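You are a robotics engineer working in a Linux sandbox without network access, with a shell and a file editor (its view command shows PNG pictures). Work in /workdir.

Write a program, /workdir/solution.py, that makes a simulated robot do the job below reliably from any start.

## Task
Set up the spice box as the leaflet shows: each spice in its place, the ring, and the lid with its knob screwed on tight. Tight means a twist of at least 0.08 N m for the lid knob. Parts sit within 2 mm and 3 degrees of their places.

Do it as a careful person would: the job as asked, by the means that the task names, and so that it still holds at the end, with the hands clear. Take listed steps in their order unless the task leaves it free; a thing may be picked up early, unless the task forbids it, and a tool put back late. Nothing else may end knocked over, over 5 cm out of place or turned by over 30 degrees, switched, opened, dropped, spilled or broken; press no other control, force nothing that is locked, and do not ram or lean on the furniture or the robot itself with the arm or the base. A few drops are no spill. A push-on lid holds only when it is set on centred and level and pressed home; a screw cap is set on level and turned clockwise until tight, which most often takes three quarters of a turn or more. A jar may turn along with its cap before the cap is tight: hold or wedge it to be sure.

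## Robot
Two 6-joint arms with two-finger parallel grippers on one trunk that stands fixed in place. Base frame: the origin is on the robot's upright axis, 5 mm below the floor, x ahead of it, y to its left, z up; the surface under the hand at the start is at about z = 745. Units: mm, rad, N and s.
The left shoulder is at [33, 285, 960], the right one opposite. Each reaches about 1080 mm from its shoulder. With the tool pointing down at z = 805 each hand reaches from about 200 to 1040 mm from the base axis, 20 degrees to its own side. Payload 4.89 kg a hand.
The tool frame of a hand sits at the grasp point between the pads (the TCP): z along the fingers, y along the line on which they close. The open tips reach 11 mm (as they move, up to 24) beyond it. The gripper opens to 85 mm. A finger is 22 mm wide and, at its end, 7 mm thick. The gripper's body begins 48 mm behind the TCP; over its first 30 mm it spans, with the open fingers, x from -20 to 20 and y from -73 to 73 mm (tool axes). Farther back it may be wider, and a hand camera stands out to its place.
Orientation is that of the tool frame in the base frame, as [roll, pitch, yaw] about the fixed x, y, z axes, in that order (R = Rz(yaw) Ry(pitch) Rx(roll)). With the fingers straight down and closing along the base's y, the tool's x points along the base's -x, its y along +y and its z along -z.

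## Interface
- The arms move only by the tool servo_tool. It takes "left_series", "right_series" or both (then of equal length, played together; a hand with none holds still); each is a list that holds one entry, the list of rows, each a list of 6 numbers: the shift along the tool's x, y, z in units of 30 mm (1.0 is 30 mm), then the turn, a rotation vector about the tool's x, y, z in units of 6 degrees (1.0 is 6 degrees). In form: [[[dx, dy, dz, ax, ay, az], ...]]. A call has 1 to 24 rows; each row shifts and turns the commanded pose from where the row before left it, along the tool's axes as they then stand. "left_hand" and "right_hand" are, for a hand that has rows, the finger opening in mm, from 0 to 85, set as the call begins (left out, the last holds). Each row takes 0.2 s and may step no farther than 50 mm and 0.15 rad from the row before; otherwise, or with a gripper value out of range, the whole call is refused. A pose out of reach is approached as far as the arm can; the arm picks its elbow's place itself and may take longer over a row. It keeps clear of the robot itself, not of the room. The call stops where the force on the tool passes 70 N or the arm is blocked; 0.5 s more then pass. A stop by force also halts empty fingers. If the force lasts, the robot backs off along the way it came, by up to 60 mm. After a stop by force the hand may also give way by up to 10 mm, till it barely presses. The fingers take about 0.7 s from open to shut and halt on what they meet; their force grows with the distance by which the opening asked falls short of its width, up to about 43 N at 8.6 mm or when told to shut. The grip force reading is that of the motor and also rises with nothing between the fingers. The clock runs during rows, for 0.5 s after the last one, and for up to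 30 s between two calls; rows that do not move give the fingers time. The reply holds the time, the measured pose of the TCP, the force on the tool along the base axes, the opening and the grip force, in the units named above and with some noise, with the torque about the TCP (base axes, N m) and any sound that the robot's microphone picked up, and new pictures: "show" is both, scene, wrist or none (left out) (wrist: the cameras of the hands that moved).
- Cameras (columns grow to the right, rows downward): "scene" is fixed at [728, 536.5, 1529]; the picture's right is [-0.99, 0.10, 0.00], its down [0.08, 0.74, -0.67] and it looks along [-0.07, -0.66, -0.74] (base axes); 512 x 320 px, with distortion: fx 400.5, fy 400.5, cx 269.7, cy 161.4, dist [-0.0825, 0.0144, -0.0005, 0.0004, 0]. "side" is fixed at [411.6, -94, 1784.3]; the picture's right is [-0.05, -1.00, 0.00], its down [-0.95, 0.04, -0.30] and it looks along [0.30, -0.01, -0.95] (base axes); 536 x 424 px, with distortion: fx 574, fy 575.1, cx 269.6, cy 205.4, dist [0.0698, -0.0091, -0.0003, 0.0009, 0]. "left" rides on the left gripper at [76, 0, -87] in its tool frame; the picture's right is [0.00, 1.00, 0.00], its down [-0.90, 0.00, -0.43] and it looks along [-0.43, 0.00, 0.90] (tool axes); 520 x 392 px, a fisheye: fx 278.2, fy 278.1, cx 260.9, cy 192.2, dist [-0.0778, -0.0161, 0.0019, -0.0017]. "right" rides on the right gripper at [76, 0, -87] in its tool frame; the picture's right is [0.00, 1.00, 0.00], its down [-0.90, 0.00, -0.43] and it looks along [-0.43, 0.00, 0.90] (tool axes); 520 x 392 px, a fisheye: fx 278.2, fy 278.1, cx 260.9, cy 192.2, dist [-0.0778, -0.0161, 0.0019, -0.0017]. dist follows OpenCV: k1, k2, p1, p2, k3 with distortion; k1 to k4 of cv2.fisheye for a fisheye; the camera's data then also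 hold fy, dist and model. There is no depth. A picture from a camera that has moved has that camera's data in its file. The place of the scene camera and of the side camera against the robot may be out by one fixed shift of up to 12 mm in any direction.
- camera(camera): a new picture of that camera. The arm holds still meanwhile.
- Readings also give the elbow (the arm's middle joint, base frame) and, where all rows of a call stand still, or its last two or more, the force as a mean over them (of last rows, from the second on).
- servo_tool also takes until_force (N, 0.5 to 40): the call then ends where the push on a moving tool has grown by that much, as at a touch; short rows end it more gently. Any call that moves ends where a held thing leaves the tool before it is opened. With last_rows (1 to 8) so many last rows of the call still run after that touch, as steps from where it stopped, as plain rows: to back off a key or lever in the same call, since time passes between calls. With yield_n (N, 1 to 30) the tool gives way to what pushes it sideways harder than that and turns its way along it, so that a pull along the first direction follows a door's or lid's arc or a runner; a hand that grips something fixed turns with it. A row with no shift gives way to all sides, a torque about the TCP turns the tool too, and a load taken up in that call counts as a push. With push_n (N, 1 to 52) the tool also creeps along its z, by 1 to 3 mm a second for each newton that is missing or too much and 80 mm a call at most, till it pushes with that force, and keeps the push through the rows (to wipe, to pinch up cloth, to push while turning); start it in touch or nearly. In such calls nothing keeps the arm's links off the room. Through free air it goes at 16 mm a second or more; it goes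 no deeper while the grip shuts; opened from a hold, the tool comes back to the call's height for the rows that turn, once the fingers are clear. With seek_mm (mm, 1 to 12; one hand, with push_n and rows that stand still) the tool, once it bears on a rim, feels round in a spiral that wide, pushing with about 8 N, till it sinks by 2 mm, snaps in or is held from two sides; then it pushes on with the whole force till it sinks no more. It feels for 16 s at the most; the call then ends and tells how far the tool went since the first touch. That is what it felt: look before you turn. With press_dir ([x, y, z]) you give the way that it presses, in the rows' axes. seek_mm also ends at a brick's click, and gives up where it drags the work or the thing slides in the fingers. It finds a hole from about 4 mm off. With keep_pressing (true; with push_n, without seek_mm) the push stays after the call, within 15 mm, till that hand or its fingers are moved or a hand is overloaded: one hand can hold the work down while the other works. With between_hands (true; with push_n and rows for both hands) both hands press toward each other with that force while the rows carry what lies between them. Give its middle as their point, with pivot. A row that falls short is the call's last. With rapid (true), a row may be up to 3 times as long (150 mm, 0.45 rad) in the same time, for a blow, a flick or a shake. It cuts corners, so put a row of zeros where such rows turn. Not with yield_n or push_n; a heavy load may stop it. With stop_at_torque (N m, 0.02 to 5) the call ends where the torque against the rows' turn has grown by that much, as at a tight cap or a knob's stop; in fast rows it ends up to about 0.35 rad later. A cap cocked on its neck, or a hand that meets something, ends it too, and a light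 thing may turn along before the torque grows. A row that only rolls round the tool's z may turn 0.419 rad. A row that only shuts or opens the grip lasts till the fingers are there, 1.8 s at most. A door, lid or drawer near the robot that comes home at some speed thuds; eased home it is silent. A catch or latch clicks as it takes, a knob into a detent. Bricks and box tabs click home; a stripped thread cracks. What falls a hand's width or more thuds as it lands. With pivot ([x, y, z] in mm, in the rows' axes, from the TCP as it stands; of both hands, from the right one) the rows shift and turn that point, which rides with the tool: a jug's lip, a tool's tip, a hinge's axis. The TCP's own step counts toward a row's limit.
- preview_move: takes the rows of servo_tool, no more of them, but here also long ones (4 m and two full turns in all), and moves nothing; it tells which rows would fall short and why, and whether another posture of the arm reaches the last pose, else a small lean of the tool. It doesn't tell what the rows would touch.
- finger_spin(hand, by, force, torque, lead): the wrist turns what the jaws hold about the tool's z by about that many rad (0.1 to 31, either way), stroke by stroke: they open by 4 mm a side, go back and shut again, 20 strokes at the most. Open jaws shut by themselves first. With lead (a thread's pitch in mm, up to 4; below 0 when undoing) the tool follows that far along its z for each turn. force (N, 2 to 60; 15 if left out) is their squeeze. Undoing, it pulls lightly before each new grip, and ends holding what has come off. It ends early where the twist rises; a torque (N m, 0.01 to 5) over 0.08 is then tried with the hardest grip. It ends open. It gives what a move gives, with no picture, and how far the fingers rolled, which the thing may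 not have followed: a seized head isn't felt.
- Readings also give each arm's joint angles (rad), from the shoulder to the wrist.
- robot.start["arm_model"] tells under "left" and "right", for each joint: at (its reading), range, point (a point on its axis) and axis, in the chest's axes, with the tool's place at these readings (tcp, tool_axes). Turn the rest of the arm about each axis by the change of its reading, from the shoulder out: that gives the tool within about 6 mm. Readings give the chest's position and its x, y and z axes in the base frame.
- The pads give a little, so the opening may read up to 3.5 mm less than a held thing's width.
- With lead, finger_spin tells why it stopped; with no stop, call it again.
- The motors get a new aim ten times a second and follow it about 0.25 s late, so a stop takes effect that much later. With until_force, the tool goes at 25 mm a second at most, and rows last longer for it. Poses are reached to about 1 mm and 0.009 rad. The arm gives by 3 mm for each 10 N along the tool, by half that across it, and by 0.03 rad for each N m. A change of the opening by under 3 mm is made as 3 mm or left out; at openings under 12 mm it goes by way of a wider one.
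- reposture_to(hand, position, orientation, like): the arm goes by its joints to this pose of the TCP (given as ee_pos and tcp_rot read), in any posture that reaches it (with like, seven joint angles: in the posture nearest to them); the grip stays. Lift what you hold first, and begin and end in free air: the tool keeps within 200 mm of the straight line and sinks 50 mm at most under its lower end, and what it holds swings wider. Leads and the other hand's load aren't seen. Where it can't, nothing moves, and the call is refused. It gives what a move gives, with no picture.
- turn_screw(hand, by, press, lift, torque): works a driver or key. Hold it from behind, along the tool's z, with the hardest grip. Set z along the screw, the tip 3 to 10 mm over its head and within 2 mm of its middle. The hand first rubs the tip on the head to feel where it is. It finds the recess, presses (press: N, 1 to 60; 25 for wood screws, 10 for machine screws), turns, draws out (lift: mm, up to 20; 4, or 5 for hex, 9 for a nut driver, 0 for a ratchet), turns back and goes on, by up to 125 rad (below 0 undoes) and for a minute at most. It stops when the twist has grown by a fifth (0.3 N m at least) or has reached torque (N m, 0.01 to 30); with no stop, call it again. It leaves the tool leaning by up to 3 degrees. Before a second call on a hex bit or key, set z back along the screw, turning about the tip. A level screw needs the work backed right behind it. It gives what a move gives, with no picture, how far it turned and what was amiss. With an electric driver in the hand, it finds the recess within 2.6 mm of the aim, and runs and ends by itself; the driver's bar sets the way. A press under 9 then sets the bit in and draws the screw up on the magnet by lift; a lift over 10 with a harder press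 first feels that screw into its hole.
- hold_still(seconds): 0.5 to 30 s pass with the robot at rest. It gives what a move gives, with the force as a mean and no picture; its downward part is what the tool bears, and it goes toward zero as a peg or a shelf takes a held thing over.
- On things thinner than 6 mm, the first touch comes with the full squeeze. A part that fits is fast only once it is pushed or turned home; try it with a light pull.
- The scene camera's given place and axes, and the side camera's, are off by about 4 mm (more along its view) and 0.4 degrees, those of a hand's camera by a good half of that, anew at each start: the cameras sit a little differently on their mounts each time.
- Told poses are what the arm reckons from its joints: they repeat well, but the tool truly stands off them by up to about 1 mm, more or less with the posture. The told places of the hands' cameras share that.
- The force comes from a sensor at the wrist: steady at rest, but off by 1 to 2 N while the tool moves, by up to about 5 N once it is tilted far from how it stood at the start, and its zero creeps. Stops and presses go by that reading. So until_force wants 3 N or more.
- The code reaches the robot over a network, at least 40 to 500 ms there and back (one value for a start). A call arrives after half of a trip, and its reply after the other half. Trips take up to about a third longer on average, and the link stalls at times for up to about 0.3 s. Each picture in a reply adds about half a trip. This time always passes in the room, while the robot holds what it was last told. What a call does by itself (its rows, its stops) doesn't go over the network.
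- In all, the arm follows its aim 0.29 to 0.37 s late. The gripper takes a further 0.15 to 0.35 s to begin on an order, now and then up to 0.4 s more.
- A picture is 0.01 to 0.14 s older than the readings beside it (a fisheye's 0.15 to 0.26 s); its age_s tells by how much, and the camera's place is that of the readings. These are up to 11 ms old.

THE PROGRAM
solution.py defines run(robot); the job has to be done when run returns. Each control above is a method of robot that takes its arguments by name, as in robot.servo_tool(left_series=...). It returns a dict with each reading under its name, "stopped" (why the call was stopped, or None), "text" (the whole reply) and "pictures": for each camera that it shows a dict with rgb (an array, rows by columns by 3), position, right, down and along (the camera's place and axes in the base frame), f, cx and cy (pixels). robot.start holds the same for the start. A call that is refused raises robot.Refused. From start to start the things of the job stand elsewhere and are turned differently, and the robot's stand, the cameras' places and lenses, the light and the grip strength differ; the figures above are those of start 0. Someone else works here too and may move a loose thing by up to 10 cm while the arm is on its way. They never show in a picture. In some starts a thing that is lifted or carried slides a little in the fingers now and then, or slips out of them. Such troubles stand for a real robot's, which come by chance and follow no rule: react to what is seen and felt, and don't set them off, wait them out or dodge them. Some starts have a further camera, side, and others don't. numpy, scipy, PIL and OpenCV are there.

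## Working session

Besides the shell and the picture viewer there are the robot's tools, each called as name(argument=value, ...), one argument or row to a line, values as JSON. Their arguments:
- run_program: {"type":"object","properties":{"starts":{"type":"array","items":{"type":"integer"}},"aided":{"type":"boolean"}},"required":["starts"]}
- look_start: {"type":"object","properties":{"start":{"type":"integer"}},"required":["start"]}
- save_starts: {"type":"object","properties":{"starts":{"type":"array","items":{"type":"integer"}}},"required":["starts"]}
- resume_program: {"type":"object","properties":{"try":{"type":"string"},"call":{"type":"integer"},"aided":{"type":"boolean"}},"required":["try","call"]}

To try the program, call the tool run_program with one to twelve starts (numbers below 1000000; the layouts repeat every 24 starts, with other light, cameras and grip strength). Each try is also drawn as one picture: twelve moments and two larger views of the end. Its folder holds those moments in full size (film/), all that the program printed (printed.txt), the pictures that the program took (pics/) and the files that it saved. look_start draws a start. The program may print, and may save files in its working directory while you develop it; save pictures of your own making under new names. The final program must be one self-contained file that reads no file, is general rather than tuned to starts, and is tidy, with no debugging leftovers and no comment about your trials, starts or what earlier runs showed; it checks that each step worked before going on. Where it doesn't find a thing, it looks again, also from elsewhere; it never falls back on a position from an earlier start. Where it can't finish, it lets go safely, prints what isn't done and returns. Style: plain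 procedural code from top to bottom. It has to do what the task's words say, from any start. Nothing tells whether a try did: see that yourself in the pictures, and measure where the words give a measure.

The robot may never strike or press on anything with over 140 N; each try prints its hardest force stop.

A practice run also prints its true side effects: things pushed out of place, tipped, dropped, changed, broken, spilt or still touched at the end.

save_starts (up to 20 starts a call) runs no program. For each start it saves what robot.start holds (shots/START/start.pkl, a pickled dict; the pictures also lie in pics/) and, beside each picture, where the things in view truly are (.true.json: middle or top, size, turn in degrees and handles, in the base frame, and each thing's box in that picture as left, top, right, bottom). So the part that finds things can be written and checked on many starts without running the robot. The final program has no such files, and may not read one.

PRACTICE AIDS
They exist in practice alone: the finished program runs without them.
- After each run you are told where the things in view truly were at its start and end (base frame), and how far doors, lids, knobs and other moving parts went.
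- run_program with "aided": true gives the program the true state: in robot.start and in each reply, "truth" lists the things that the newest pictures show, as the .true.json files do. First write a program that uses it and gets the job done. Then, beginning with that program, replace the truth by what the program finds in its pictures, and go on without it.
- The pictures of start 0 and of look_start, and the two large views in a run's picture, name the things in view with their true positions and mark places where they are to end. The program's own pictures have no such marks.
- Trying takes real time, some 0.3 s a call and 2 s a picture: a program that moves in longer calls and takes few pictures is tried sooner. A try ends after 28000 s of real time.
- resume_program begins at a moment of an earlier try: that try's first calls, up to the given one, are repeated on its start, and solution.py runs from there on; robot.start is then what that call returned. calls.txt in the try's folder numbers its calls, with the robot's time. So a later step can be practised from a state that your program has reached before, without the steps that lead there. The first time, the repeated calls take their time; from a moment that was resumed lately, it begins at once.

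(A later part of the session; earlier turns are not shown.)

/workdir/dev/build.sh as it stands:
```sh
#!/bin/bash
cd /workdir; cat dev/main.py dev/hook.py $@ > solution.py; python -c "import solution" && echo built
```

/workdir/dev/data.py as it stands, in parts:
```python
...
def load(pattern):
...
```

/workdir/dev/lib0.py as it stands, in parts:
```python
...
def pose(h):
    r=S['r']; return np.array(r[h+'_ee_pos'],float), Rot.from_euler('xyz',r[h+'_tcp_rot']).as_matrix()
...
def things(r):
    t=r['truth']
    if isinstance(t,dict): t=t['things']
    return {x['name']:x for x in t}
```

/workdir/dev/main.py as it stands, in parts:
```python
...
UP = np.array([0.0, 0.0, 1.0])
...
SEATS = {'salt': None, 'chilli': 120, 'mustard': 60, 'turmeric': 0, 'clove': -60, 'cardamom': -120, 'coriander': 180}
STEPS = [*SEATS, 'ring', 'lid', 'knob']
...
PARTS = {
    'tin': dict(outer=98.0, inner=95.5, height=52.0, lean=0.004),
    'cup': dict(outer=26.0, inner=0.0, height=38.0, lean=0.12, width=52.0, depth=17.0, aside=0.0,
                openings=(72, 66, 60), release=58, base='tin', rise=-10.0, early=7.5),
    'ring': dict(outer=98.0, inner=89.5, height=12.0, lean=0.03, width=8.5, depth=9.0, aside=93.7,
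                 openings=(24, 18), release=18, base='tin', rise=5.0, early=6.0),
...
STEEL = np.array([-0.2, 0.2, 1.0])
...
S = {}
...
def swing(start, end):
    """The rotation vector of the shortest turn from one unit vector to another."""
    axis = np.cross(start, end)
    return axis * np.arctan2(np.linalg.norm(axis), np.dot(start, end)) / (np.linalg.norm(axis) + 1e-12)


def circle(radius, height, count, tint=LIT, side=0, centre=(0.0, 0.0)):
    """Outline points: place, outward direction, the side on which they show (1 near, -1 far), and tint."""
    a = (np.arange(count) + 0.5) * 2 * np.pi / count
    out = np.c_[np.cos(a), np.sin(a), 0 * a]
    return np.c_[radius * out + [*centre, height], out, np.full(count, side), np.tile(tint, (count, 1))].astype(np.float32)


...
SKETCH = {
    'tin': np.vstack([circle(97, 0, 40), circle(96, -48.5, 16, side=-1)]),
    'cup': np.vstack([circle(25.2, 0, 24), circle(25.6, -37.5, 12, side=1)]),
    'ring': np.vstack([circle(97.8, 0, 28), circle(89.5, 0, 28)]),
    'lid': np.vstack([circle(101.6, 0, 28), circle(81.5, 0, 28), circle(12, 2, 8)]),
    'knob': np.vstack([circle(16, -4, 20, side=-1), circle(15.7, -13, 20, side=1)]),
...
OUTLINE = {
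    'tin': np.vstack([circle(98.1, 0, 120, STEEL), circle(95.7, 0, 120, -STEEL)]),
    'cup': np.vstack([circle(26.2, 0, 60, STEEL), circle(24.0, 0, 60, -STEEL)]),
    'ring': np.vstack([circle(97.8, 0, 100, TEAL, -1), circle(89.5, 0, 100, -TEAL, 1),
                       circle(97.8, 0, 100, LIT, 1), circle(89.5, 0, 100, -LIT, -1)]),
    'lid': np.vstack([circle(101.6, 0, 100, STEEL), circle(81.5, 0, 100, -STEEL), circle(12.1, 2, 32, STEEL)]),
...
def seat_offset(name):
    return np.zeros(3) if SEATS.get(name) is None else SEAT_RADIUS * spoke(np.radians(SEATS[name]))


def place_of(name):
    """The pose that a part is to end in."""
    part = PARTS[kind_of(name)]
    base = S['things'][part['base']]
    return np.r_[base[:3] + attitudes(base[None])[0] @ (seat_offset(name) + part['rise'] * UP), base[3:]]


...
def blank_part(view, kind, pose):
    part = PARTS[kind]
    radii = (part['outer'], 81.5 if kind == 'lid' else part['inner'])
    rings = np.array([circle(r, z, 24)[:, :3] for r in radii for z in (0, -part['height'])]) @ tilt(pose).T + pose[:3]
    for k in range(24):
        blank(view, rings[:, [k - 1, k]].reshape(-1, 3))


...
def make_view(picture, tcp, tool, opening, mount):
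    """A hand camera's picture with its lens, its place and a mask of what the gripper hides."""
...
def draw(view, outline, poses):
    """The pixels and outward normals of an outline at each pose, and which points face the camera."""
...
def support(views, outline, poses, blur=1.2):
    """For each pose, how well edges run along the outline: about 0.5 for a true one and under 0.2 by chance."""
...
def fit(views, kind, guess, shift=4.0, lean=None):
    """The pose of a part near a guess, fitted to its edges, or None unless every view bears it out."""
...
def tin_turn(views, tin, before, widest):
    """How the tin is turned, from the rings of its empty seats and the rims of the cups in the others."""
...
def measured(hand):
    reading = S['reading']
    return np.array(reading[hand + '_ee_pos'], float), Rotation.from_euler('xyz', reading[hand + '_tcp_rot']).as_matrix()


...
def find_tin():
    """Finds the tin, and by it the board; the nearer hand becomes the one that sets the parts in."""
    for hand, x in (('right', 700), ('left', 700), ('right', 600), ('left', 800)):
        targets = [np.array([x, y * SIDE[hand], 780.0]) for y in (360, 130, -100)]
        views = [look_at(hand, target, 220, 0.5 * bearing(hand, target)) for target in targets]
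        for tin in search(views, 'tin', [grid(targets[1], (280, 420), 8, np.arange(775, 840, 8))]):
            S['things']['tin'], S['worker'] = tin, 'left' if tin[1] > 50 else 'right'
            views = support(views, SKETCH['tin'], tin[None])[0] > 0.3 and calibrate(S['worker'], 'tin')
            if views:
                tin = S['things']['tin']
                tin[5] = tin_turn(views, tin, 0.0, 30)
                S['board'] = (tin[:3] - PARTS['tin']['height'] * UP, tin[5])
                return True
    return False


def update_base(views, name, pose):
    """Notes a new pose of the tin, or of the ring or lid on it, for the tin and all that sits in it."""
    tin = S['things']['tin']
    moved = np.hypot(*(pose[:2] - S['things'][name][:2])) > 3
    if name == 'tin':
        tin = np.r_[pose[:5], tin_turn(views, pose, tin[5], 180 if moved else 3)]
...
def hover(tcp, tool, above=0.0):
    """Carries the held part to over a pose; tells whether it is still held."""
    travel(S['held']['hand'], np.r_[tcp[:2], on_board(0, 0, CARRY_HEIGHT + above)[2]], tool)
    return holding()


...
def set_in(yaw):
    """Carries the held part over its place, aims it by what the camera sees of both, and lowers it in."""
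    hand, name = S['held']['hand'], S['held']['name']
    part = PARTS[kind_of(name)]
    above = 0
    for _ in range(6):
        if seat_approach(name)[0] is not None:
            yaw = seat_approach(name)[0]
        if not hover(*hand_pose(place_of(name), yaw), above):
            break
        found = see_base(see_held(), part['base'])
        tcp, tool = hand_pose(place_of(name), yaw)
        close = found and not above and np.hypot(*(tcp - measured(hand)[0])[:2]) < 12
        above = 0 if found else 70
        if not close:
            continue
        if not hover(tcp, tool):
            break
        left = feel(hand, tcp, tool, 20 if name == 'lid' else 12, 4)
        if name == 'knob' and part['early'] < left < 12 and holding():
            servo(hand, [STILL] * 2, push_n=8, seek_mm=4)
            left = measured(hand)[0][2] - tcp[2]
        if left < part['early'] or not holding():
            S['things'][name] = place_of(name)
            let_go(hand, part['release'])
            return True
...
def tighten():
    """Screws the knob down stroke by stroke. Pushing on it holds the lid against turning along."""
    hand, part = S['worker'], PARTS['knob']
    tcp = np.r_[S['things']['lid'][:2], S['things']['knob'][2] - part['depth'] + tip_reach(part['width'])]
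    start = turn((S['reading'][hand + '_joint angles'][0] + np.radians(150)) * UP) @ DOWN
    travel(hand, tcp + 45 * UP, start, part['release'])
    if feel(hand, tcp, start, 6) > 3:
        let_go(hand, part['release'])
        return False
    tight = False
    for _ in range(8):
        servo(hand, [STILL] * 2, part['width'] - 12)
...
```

```bash
cd /workdir; sed -n 287,420p runs/011_start34/log.txt | cut -c1-230
```

```text
 403.0 c197  put_in_place CORIANDER
 403.0 c197    inspect ('right', 'coriander')
 407.1 c199      pic 60 right [ 877.6 -463.4  923.4]
 409.3 c201      pic 61 right [ 878.5 -418.6  882.8]
 409.3 c201      fit -> cup [877.3 -418.9 788.3 | 0.2 -0.7 0.0] from [878.2 -418.3 787.4 | 0.3 -1.5 0.0] sup [0.35, 0.35]
 409.3 c201    inspect -> True [877.3 -418.9 788.3 | 0.2 -0.7 0.0] TRUE [878.0, -418.0, 769.0] top 788.0 tilt 0 yaw 109.0
 409.3 c201    seated -> coriander False err [263.3 -330.0 -3.1 | 0.1 -0.4 0.3]
 409.3 c201    grasp coriander right cost 0.2 yaw -0 op 72 direct True tcp [ 873.23 -418.87  792.05] z [ 0.01  0.   -1.  ]
 411.6 c203        servo r {'until_force': 4.5} [ 872.7 -418.8  792.3] yaw -0 F [-0.3, -0.1, 0.9] T [-0.01, -0.06, 0.01] op 72.3 0.0  []
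 415.6 c203      feel -> left 0.2 xy [-0.53  0.07]
 415.6 c204      servo r {'right_hand': 40.0} [ 872.7 -419.   792.5] yaw -0 F [0.4, -0.1, 0.7] T [-0.03, 0.06, 0.01] op 51.5 33.0  []
 417.6 c204    grasp -> (True, (array([-4.52,  0.  ,  4.26]), array([-0.,  0., -1.])))
 417.6 c204    set_in 
 424.2 c207        pic 62 right [608.9 -89.9 875.9]
 424.2 c207        fit -> cup [613.4 -90.0 871.1 | 0.0 -0.9 0.0] from [613.4 -89.9 871.7 | 0.2 -0.3 0.0] sup [0.29]
 424.2 c207      see_held -> [-4.43 -0.09  4.78] [ 0.01  0.01 -1.  ] op 51.5 TRUE [614.0, -90.0, 853.0] top 872.0 tilt 0 yaw 109.0
 424.2 c207        fit -> tin [677.7 -88.8 801.9 | 0.1 -0.1 -0.3] from [677.9 -89.2 801.8 | 0.1 -0.3 -0.3] sup [0.29]
 424.2 c207      see_base -> True [677.7 -88.8 801.9 | 0.1 -0.1 -0.1] TRUE [678.0, -89.0, 776.0] top 802.0 tilt 0 yaw -90.0
 426.6 c209        servo r {'until_force': 4.5} [609.3 -88.7 797. ] yaw -0 F [0.1, 0.0, 1.3] T [-0.01, -0.05, 0.02] op 51.5 33.1 STOP stopped in row 11 (right hand): the force on the tool changed by as much as was asked; the []
 431.8 c209      feel -> left 0.4 xy [-0.06 -0.06]
 431.8 c210      servo r {'right_hand': 58.0} [609.3 -88.7 797. ] yaw -0 F [0.0, -0.4, 0.6] T [0.04, -0.01, 0.02] op 57.6 0.2  []
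 435.6 c211    set_in -> True
 435.6 c211    inspect ('right', 'coriander')
 437.3 c213      pic 63 right [ 625.1 -132.1  927.2]
 439.6 c215      pic 64 right [613.5 -88.1 886.2]
 439.6 c215      fit -> cup [613.7 -88.8 791.5 | 0.5 -1.5 -0.1] from [613.7 -88.7 791.7 | 0.1 -0.1 -0.1] sup [0.31, 0.28]
 439.6 c215      fit -> tin [678.0 -89.0 802.0 | 0.0 -0.2 -0.1] from [677.7 -88.8 801.9 | 0.1 -0.1 -0.1] sup [0.26, 0.28]
 439.6 c215    inspect -> True [613.7 -88.8 791.5 | 0.5 -1.5 -0.1] TRUE [614.0, -88.0, 773.0] top 792.0 tilt 0 yaw 108.0
 439.6 c215    seated -> coriander True err [-0.3 -0.0 -0.3 | 0.5 -1.3 0.1]
 439.6 c215  put_in_place -> ('coriander', True)
 439.6 c215  put_in_place RING
 439.6 c215    inspect ('right', 'ring')
 442.9 c217      pic 65 right [674.5 146.8 893.4]
 445.2 c219      pic 66 right [657.5 188.3 853.5]
 445.2 c219      fit -> ring [656.6 187.9 761.5 | -0.1 -0.4 0.0] from [657.3 188.4 759.0 | -0.2 -0.9 0.0] sup [0.4, 0.42]
 445.2 c219    inspect -> True [656.6 187.9 761.5 | -0.1 -0.4 0.0] TRUE [657.0, 188.0, 756.0] top 762.0 tilt 0 yaw 37.0
 445.2 c219    seated -> ring False err [-21.4 276.9 -45.5 | -0.1 -0.2 0.2]
 445.2 c219    grasp ring right cost 1.1 yaw -0 op 24 direct True tcp [656.18  94.18 777.13] z [ 0.01 -0.   -1.  ]
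 449.2 c222        servo r {'until_force': 4.5} [656.1  94.  777.4] yaw -0 F [-0.3, 0.5, 0.8] T [-0.09, -0.07, 0.03] op 24.0 0.1  []
 453.9 c222      feel -> left 0.3 xy [-0.08 -0.18]
 453.9 c223      servo r {'right_hand': 0.0} [656.1  94.  777.4] yaw -0 F [0.1, 0.5, 0.7] T [-0.02, -0.05, -0.04] op 8.3 33.0  []
 455.7 c223    grasp -> (True, (array([-0.06, 93.7 , 15.98]), array([-0.,  0., -1.])))
 455.7 c223    set_in 
 461.4 c226        pic 67 right [ 677.  -183.3  874.6]
 461.4 c226        fit -> ring [676.0 -89.5 857.0 | -0.6 -0.1 0.0] from [677.2 -89.6 858.8 | -0.0 0.0 0.0] sup [0.3]
 461.4 c226      see_held -> [ 1.17 93.81 17.75] [ 0.    0.01 -1.  ] op 8.3 TRUE [677.0, -89.0, 852.0] top 861.0 tilt 1 yaw 37.0
 461.4 c226        fit -> tin [677.7 -89.2 801.3 | -0.0 -0.3 -0.2] from [678.0 -89.0 802.0 | 0.0 -0.2 -0.2] sup [0.28]
 461.4 c226      see_base -> True [677.7 -89.2 801.3 | -0.0 -0.3 0.1] TRUE [678.0, -89.0, 776.0] top 802.0 tilt 0 yaw -90.0
 463.7 c228        servo r {'until_force': 4.5} [ 678.3 -183.3  824.9] yaw -0 F [0.3, 0.3, 1.5] T [-0.09, 0.02, 0.01] op 8.3 33.1 STOP stopped in row 10 (right hand): the force on the tool changed by as much as was asked; the []
 467.7 c228      feel -> left 1.9 xy [-0.13 -0.15]
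 467.7 c229      servo r {'right_hand': 18.0} [ 678.3 -183.3  824.9] yaw -1 F [0.0, -0.1, 0.8] T [0.02, -0.01, 0.01] op 17.9 0.0  []
 471.7 c230    set_in -> True
 471.7 c230    inspect ('right', 'ring')
 473.5 c232      pic 68 right [ 687.7 -132.9  940.9]
 475.8 c234      pic 69 right [677.3 -89.2 901.3]
 475.8 c234      fit -> ring [678.6 -89.9 806.5 | 0.1 -0.3 0.1] from [677.6 -89.2 806.3 | -0.0 -0.3 0.1] sup [0.39, 0.42]
 475.8 c234    inspect -> True [678.6 -89.9 806.5 | 0.1 -0.3 0.1] TRUE [679.0, -89.0, 801.0] top 807.0 tilt 0 yaw 37.0
 475.8 c234    seated -> ring True err [1.0 -0.7 0.2 | 0.2 -0.0 0.0]
 475.8 c234  put_in_place -> ('ring', True)
 475.8 c234  put_in_place LID
 475.8 c234    inspect ('right', 'lid')
 479.3 c236      pic 70 right [ 679.1 -399.4  901.7]
 481.6 c238      pic 71 right [ 677.1 -354.3  862.3]
 481.6 c238      fit -> lid [676.1 -354.2 768.9 | 0.1 -0.3 0.0] from [677.4 -354.2 767.0 | 0.0 -0.5 0.0] sup [0.58, 0.57]
 481.6 c238    inspect -> True [676.1 -354.2 768.9 | 0.1 -0.3 0.0] TRUE [676.0, -354.0, 767.0] top 783.0 tilt 0 yaw 89.0
 481.6 c238    seated -> lid False err [-2.5 -264.3 -40.6 | -0.1 0.1 -0.1]
 481.6 c238    grasp lid right cost 0.1 yaw 0 op 24 direct True tcp [ 676.   -354.21  796.79] z [ 0.  0. -1.]
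 484.6 c240        servo r {'until_force': 4.5} [ 676.1 -354.   796.7] yaw -0 F [-0.3, 0.1, 0.9] T [-0.05, -0.04, 0.0] op 24.3 0.1  []
 488.3 c240      feel -> left -0.1 xy [0.1  0.21]
 488.3 c241      servo r {'right_hand': 0.0} [ 676.1 -354.   796.7] yaw 0 F [-0.6, -0.5, 0.5] T [0.01, -0.03, -0.01] op 5.8 31.1  []
 490.3 c241    grasp -> (True, (array([ 0.03, -0.  , 27.85]), array([ 0.,  0., -1.])))
 490.3 c241    set_in 
 495.8 c244        pic 72 right [678.9 -90.4 874.5]
 495.8 c244        fit -> lid [678.6 -90.2 846.6 | 0.3 -0.7 0.0] from [679.0 -90.1 846.7 | 0.4 -0.4 0.0] sup [0.44]
 495.8 c244      see_held -> [ 0.41 -0.14 27.94] [ 0.01  0.01 -1.  ] op 5.8 TRUE [679.0, -90.0, 845.0] top 862.0 tilt 0 yaw 89.0
 495.8 c244        fit -> ring None from [678.6 -89.9 806.5 | 0.1 -0.3 0.1] sup 
 495.8 c244        fit -> ring None from [678.4 -90.7 795.2 | 0.3 -0.5 0.0] sup 
 495.8 c244      see_base -> False [678.6 -89.9 806.5 | 0.1 -0.3 0.1] TRUE [679.0, -89.0, 801.0] top 807.0 tilt 0 yaw 37.0
 498.6 c246        pic 73 right [678.8 -90.6 945. ]
 498.6 c246        fit -> lid [678.3 -90.0 916.9 | -0.2 -0.3 0.0] from [678.3 -90.6 917.1 | -0.1 -0.2 0.0] sup [0.43]
 498.6 c246      see_held -> [ 0.4   0.53 28.05] [ 0.01  0.01 -1.  ] op 5.8 TRUE [679.0, -90.0, 915.0] top 932.0 tilt 0 yaw 89.0
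 498.6 c246        fit -> ring [678.5 -89.7 806.6 | 0.0 -0.4 0.1] from [678.6 -89.9 806.5 | 0.1 -0.3 0.1] sup [0.31]
 498.6 c246      see_base -> True [678.5 -89.7 806.6 | 0.0 -0.4 0.1] TRUE [679.0, -89.0, 801.0] top 807.0 tilt 0 yaw 37.0
 501.3 c248        pic 74 right [678.5 -90.2 874.9]
 501.3 c248        fit -> lid [678.2 -90.1 847.2 | 0.4 -0.2 0.0] from [678.0 -89.3 846.9 | 0.3 -0.4 0.0] sup [0.43]
 501.3 c248      see_held -> [ 0.22 -0.24 27.72] [ 0.01  0.   -1.  ] op 5.8 TRUE [679.0, -90.0, 845.0] top 863.0 tilt 1 yaw 89.0
 501.3 c248        fit -> ring None from [678.5 -89.7 806.6 | 0.0 -0.4 0.1] sup 
 501.3 c248        fit -> ring None from [587.4 -179.3 808.4 | -1.0 0.4 0.0] sup 
 501.3 c248      see_base -> False [678.5 -89.7 806.6 | 0.0 -0.4 0.1] TRUE [679.0, -89.0, 801.0] top 807.0 tilt 0 yaw 37.0
 504.1 c250        pic 75 right [679.  -89.3 945. ]
 504.1 c250        fit -> lid [678.8 -89.4 916.9 | -0.2 -0.8 0.0] from [678.9 -89.5 917.3 | -0.2 -0.6 0.0] sup [0.43]
 504.1 c250      see_held -> [ 0.35 -0.12 28.09] [ 0.01  0.01 -1.  ] op 5.8 TRUE [679.0, -89.0, 915.0] top 932.0 tilt 0 yaw 89.0
 504.1 c250        fit -> ring [678.9 -90.0 806.6 | -0.1 0.1 0.1] from [678.5 -89.7 806.6 | 0.0 -0.4 0.1] sup [0.31]
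 504.1 c250      see_base -> True [678.9 -90.0 806.6 | -0.1 0.1 0.1] TRUE [679.0, -89.0, 801.0] top 807.0 tilt 0 yaw 37.0
 506.8 c252        pic 76 right [679.9 -90.  874.4]
 506.8 c252        fit -> lid [679.3 -89.9 846.6 | 0.1 0.3 0.0] from [679.2 -90.0 846.3 | 0.0 0.2 0.0] sup [0.44]
 506.8 c252      see_held -> [ 0.27 -0.05 27.8 ] [ 0.01  0.   -1.  ] op 5.8 TRUE [680.0, -90.0, 845.0] top 863.0 tilt 1 yaw 89.0
 506.8 c252        fit -> ring None from [678.9 -90.0 806.6 | -0.1 0.1 0.1] sup 
 506.8 c252        fit -> ring None from [680.0 -89.3 795.0 | -0.8 0.1 0.0] sup 
 506.8 c252      see_base -> False [678.9 -90.0 806.6 | -0.1 0.1 0.1] TRUE [679.0, -89.0, 801.0] top 807.0 tilt 0 yaw 37.0
 509.6 c254        pic 77 right [679.4 -90.1 944.9]
 509.6 c254        fit -> lid [678.8 -89.6 916.7 | -0.1 0.3 0.0] from [678.8 -90.0 917.1 | 0.1 0.3 0.0] sup [0.43]
 509.6 c254      see_held -> [ 0.3   0.31 28.18] [ 0.01  0.01 -1.  ] op 5.8 TRUE [679.0, -90.0, 915.0] top 933.0 tilt 1 yaw 89.0
 509.6 c254        fit -> ring [678.7 -89.7 806.8 | -0.1 -0.1 0.1] from [678.9 -90.0 806.6 | -0.1 0.1 0.1] sup [0.33]
 509.6 c254      see_base -> True [678.7 -89.7 806.8 | -0.1 -0.1 0.1] TRUE [679.0, -89.0, 801.0] top 807.0 tilt 0 yaw 37.0
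 509.6 c254      set_aside 
 513.7 c256          pic 78 right [ 747.9 -309.2  874.7]
 513.7 c256          fit -> lid [747.2 -310.0 847.4 | 0.3 0.2 0.0] from [747.2 -309.2 846.5 | -0.3 0.1 0.0] sup [0.42]
 513.7 c256        see_held -> [ 0.77 -0.32 27.35] [ 0.01 -0.   -1.  ] op 5.8 TRUE [748.0, -309.0, 845.0] top 863.0 tilt 1 yaw 126.0
 515.8 c258          servo r {'until_force': 4.5} [ 748.1 -308.4  796.7] yaw 38 F [-0.2, 0.1, 1.5] T [-0.02, -0.01, 0.01] op 5.8 31.2 STOP stopped in row 12 (right hand): the force on the tool changed by as much as was asked; the 
 521.1 c258        feel -> left 0.7 xy [0.28 0.09]
 521.1 c259        servo r {'right_hand': 28.0} [ 748.1 -308.4  796.7] yaw 38 F [-0.2, 0.1, 1.0] T [-0.03, -0.04, 0.0] op 28.2 0.1  []
 525.1 c260      set_aside -> True
 525.1 c260    set_in -> False
 525.1 c260    survey 1
 529.1 c262      pic 79 right [642.  249.5 984.8]
 531.7 c264      pic 80 right [781.7 128.4 987.5]
 534.4 c266      pic 81 right [659.   30.8 989.6]
 537.3 c268      pic 82 right [808.8 -89.3 990.1]
 540.3 c270      pic 83 right [ 658.5 -209.1  990. ]
 543.0 c272      pic 84 right [ 807.4 -329.7  990.2]
 546.0 c274      pic 85 right [ 656.5 -448.6  990.3]
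 546.0 c274    survey -> 
            tin [679.0 -89.9 801.3 | -0.0 -0.3 0.1] TRUE [678.0, -89.0, 776.0] top 802.0 tilt 0 yaw -90.0
            turmeric [743.1 -89.8 791.6 | -0.0 -0.3 0.1] TRUE [743.0, -89.0, 773.0] top 792.0 tilt 0 yaw 89.0
            mustard [711.0 -34.4 791.4 | -0.0 -0.3 0.1] TRUE [711.0, -33.0, 773.0] top 792.0 tilt 0 yaw 150.0
            chilli [647.0 -34.6 791.1 | -0.0 -0.3 0.1] TRUE [647.0, -33.0, 773.0] top 792.0 tilt 0 yaw 36.0
            clove [711.2 -145.3 791.5 | -0.0 -0.3 0.1] TRUE [710.0, -144.0, 773.0] top 792.0 tilt 0 yaw 147.0
            salt [679.1 -89.9 791.3 | -0.0 -0.3 0.1] TRUE [679.0, -88.0, 773.0] top 792.0 tilt 0 yaw 39.0
            cardamom [647.2 -145.4 791.2 | -0.0 -0.3 0.1] TRUE [647.0, -144.0, 773.0] top 792.0 tilt 0 yaw 99.0
            coriander [615.1 -90.0 791.0 | -0.0 -0.3 0.1] TRUE [614.0, -88.0, 773.0] top 792.0 tilt 0 yaw 108.0
            ring [679.0 -89.9 805.1 | 0.1 -0.8 0.0] TRUE [679.0, -89.0, 801.0] top 807.0 tilt 0 yaw 37.0
            lid [748.8 -308.5 768.5 | 0.0 -0.3 0.0] TRUE [748.0, -308.0, 767.0] top 783.0 tilt 0 yaw 126.0
            knob [825.4 -106.9 774.5 | 0.0 0.0 0.0] TRUE [824.0, -107.0, 764.0] top 777.0 tilt 0 yaw -80.0
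```

```bash
cd /workdir; cat dev/v.py; python dev/v.py a 1.5 2 runs/011_start34/v072.pkl runs/011_start34/v073.pkl runs/011_start34/v062.pkl runs/011_start34/v067.pkl
```

```text
import cv2,numpy as np,sys
# usage: v.py out scale cols files...
out,s,cols=sys.argv[1],float(sys.argv[2]),int(sys.argv[3])
ims=[]
for f in sys.argv[4:]:
    im=cv2.imread(f)
    if im.shape[:2]==(392,520): im=im[::-1,::-1]
    im=(255*(im/255.)**0.75).astype(np.uint8)
    im=cv2.resize(im,None,fx=s,fy=s,interpolation=cv2.INTER_CUBIC)
    cv2.putText(im,f.split('/')[-1][:-4],(4,16),0,.55,(0,255,255),1)
    ims.append(im)
H=max(i.shape[0] for i in ims);W=max(i.shape[1] for i in ims)
ims=[np.pad(i,((0,H-i.shape[0]),(0,W-i.shape[1]),(0,0))) for i in ims]
while len(ims)%cols: ims.append(ims[0]*0)
cv2.imwrite('/workdir/dev/'+out+'.png',np.vstack([np.hstack(ims[i:i+cols]) for i in range(0,len(ims),cols)]))Traceback (most recent call last):
  File "/workdir/dev/v.py", line 7, in <module>
    if im.shape[:2]==(392,520): im=im[::-1,::-1]
       ^^^^^^^^
AttributeError: 'NoneType' object has no attribute 'shape'
```

```bash
cd /workdir; python - <<'E'
s=open('dev/v.py').read()
s=s.replace("    im=cv2.imread(f)\n","    if f.endswith('.pkl'):\n        import pickle; d=pickle.load(open(f,'rb')); im=np.asarray(list(d['pictures'].values())[0]['rgb'],np.uint8)[...,::-1]\n    else: im=cv2.imread(f)\n")
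open('dev/v.py','w').write(s)
E
python dev/v.py a 1.5 2 runs/011_start34/v072.pkl runs/011_start34/v073.pkl runs/011_start34/v062.pkl runs/011_start34/v067.pkl
```

```text
(no output)
```

View /workdir/dev/a.png

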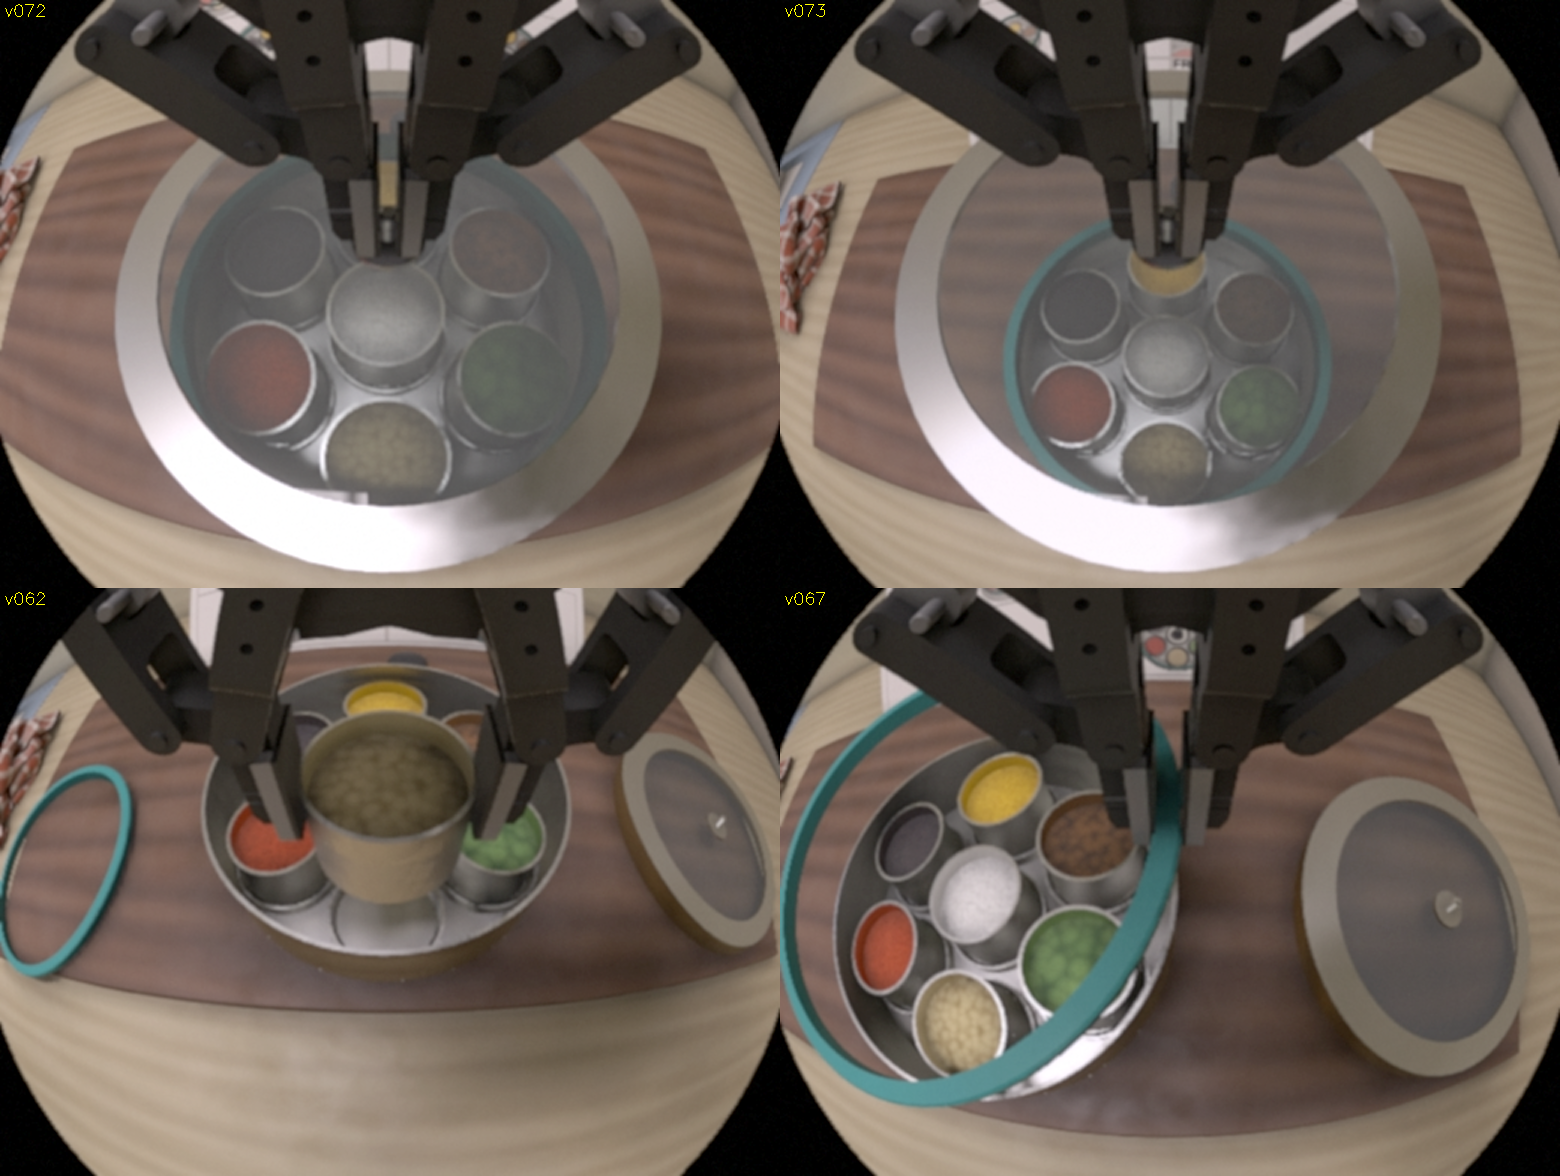

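```bash
cd /workdir; cat > dev/ld.py <<'E'
import pickle,sys,numpy as np,cv2
sys.path.insert(0,'/workdir/dev')
import main as M
from main import *
np.set_printoptions(precision=2, suppress=True, linewidth=200)
def load(f,setS=True):
    d=pickle.load(open(f,'rb'))
    h=list(d['pictures'])[0]
    if setS:
        S.clear(); S.update(d['S']); S['reading']=d['state']
    st=d['state']
    tcp=np.array(st[h+'_ee_pos'],float); tool=Rotation.from_euler('xyz',st[h+'_tcp_rot']).as_matrix()
    v=make_view(d['pictures'][h],tcp,tool,st[h+'_opening'],d['S']['mount'].get(h,np.zeros(6)))
    t=d.get('truth') or []
    if isinstance(t,dict): t=t['things']
    v['truth']={x['name']:x for x in t}; v['tcp']=tcp; v['hand']=h; v['S']=d['S']
    return v
def P(p): return 'None' if p is None else '[%.1f %.1f %.1f | %.1f %.1f %.1f]' % (*p[:3], *np.degrees(p[3:]))
def held_guess(v):
    h=v['S']['held']; return np.r_[v['tcp']+v['tool']@h['offset'],swing(UP,v['tool']@h['axis'])[:2],0.]
def show(v,items=(),s=2):
    im=(255*(v['rgb']/255)**.75).astype(np.uint8)[...,::-1].copy()
    im=cv2.resize(im,None,fx=s,fy=s,interpolation=cv2.INTER_CUBIC)
    for o,p,c in items:
        u,w,_,_,f=draw(v,o,np.array(p,float)[None])
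        for a,b in zip(u[0][f[0]],w[0][f[0]]): cv2.circle(im,(int((a+.5)*s),int((b+.5)*s)),1,c,-1)
    return im[::-1,::-1].copy()
E
cat > /tmp/t1.py <<'E'
import sys; sys.path.insert(0,'/workdir/dev')
from ld import *
import glob
SKETCH['cups']=np.vstack([circle(25.2,-10,16,centre=seat_offset(n)[:2]) for n in SEATS])
OUTLINE['cups']=np.vstack([circle(r,-10,40,t,centre=seat_offset(n)[:2]) for n in SEATS for r,t in ((26.2,STEEL),(24,-STEEL))])
PARTS['cups']=PARTS['tin']
for r in ('34','26'):
  k=0
  for f in sorted(glob.glob('runs/011_start%s/v*.pkl'%r))[50:130]:
    d=pickle.load(open(f,'rb'))
    if d['S']['held'] and d['S']['held']['name'] in('lid','ring'):
        v=load(f); g=held_guess(v); blank_part(v,S['held']['name'],g)
        p=fit([v],'cups',S['things']['tin'])
        print(f[-8:],S['held']['name'],v['tcp'],P(p),p is not None and support([v],SKETCH['cups'],p[None]).round(2),v['truth'].get('spice tin',{}).get('centre'))
        k+=1
        if k>8: break
E
python /tmp/t1.py; for r in 34 26; do grep -h "fit -> tin" runs/011_start$r/log.txt | sed 's/.*sup//' | tr '\n' ' '; echo; grep -h "fit -> cup" runs/011_start$r/log.txt | sed 's/.*sup//' | tr '\n' ' '; echo; done
```

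```text
v067.pkl ring [ 677.  -183.3  874.6] [677.9 -89.0 801.9 | -0.0 -0.3 -0.2] [0.38] [678.0, -89.0, 776.0]
v072.pkl lid [678.9 -90.4 874.5] [678.7 -89.3 801.4 | 0.8 -0.3 0.1] [0.27] [678.0, -89.0, 776.0]
v073.pkl lid [678.8 -90.6 945. ] [679.0 -89.1 801.8 | 0.7 -0.3 0.1] [0.28] [678.0, -89.0, 776.0]
v074.pkl lid [678.5 -90.2 874.9] [678.8 -89.3 801.4 | 0.7 -0.3 0.1] [0.25] [678.0, -89.0, 776.0]
v075.pkl lid [679.  -89.3 945. ] [679.1 -89.5 801.5 | 0.8 -0.3 0.1] [0.29] [678.0, -89.0, 776.0]
v076.pkl lid [679.9 -90.  874.4] [679.0 -89.2 801.4 | 0.7 -0.3 0.1] [0.27] [678.0, -89.0, 776.0]
v077.pkl lid [679.4 -90.1 944.9] [679.0 -89.2 801.6 | 0.7 -0.3 0.1] [0.28] [678.0, -89.0, 776.0]
v078.pkl lid [ 747.9 -309.2  874.7] [678.1 -90.5 803.3 | 0.1 -0.3 0.1] [0.38] [678.0, -89.0, 776.0]
v088.pkl lid [677.6 -90.3 874.4] [678.7 -89.2 801.5 | 0.7 -0.3 0.1] [0.27] [678.0, -89.0, 776.0]
v056.pkl ring [ 599.9 -362.1  873.9] [652.7 -284.5 801.2 | -0.1 -0.9 -13.9] [0.46] [652.0, -285.0, 775.0]
v061.pkl lid [ 653.3 -284.4  874.6] [652.2 -284.9 801.5 | 0.2 -1.2 -13.7] [0.33] [652.0, -285.0, 775.0]
v062.pkl lid [ 654.4 -284.9  944.9] [652.2 -284.7 802.1 | -0.0 -0.2 -13.7] [0.34] [652.0, -285.0, 775.0]
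v063.pkl lid [ 653.9 -285.1  874.2] [652.3 -285.0 801.6 | 0.2 -0.9 -13.7] [0.32] [652.0, -285.0, 775.0]
v064.pkl lid [ 653.7 -283.8  945.1] [652.0 -284.7 801.6 | -0.0 -1.1 -13.7] [0.37] [652.0, -285.0, 775.0]
v065.pkl lid [ 653.7 -284.8  874.8] [652.2 -284.7 801.5 | 0.1 -0.9 -13.7] [0.34] [652.0, -285.0, 775.0]
v066.pkl lid [ 652.5 -284.8  944.6] [652.4 -284.9 801.1 | -0.0 -1.4 -13.7] [0.37] [652.0, -285.0, 775.0]
v067.pkl lid [ 532.3 -481.   874.5] None False [652.0, -285.0, 775.0]
v077.pkl lid [ 652.3 -284.7  873.7] [652.2 -285.2 801.6 | 0.1 -0.8 -13.7] [0.34] [652.0, -285.0, 775.0]
 [0.34]  [0.39]  [0.32]  [0.38]  [0.36]  [0.28]  [0.34, 0.32]  [0.24]  [0.35, 0.34]  [0.29]  [0.35, 0.35]  [0.3]  [0.31, 0.31]  [0.28]  [0.3, 0.3]  [0.29]  [0.3, 0.28]  [0.29]  [0.26, 0.28]  [0.28] 
 [0.38]  [0.42]  [0.38]  [0.42]  [0.35]  [0.41, 0.38]  [0.29]  [0.34, 0.36]    [0.31, 0.23]  [0.35, 0.32]  [0.23]  [0.3, 0.29]  [0.26]  [0.31, 0.27]  [0.34, 0.3]  [0.3]  [0.31, 0.23]  [0.35, 0.31]    [0.32, 0.28]  [0.35, 0.33]  [0.27]  [0.29, 0.29]  [0.41, 0.36]  [0.29]  [0.34, 0.34]  [0.29]  [0.31, 0.3]  [0.35, 0.35]  [0.29]  [0.31, 0.28] 
 [0.46]  [0.49]  [0.41]  [0.47]  [0.44]  [0.36]  [0.4, 0.41]  [0.28]  [0.45, 0.39]  [0.36]  [0.42, 0.4]  [0.37]  [0.38, 0.37]  [0.34]  [0.4, 0.37]  [0.24]  [0.38, 0.36]  [0.25]  [0.38, 0.32]  [0.31] 
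 [0.47, 0.43]    [0.45, 0.44]  [0.25]  [0.27, 0.33]  [0.44, 0.44]  [0.27]  [0.41, 0.36]  [0.45, 0.42]  [0.34]  [0.4, 0.38]  [0.43, 0.41]  [0.25]  [0.37, 0.33]  [0.46, 0.42]  [0.31]  [0.39, 0.37]  [0.45, 0.43]  [0.33]  [0.37, 0.4]  [0.47, 0.45]  [0.3]  [0.41, 0.35] 
```

```bash
cd /workdir; cp dev/main.py dev/main_v1.py; python - <<'E'
s=open('dev/main.py').read()
def rep(a,b):
    global s
    assert s.count(a)==1,(s.count(a),a)
    s=s.replace(a,b)
rep('''    tin = S['things']['tin']
    moved = np.hypot(*(pose[:2] - S['things'][name][:2])) > 3
    if name == 'tin':
        tin = np.r_[pose[:5], tin_turn(views, pose, tin[5], 180 if moved else 3)]
    else:
        tin = np.r_[pose[:2], tin[2:]]
    S['things']['tin'] = tin
    for other in STEPS:
        if other in S['done']:
            S['things'][other] = place_of(other)
    S['things'][name] = tin if name == 'tin' else pose
''','''    things = S['things']
    shift = np.r_[pose[:2] - things[name][:2], 0, 0, 0, 0]
    moved = np.linalg.norm(shift) > 3
    if name == 'tin':
        things['tin'] = np.r_[pose[:5], tin_turn(views, pose, things['tin'][5], 180 if moved else 3)]
        things.update({cup: place_of(cup) for cup in SEATS if cup in S['done']})
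    elif moved:
        things.update({other: things[other] + shift for other in ['tin', *S['done']]})
''')
rep('''    above = 0
    for _ in range(6):''','''    above = 60 * (name == 'lid')
    for _ in range(6):''')
rep('''        close = found and not above and np.hypot(*(tcp - measured(hand)[0])[:2]) < 12
        above = 0 if found else 70
        if not close:
            continue
        if not hover(tcp, tool):
''','''        if not found or np.hypot(*(tcp - measured(hand)[0])[:2]) > 12:
            above = above if found else (above + 45) % 135
            continue
        if not hover(tcp, tool):
''')
rep("tcp = np.r_[S['things']['lid'][:2], S['things']['knob'][2]","tcp = np.r_[S['things']['tin'][:2], S['things']['knob'][2]")
open('dev/main.py','w').write(s)
E
bash dev/build.sh; df -h . | tail -1; du -sh runs/011_start34
```

```text
built
/dev/vda        252G  2.2G   79G   3% /
157M	runs/011_start34
```

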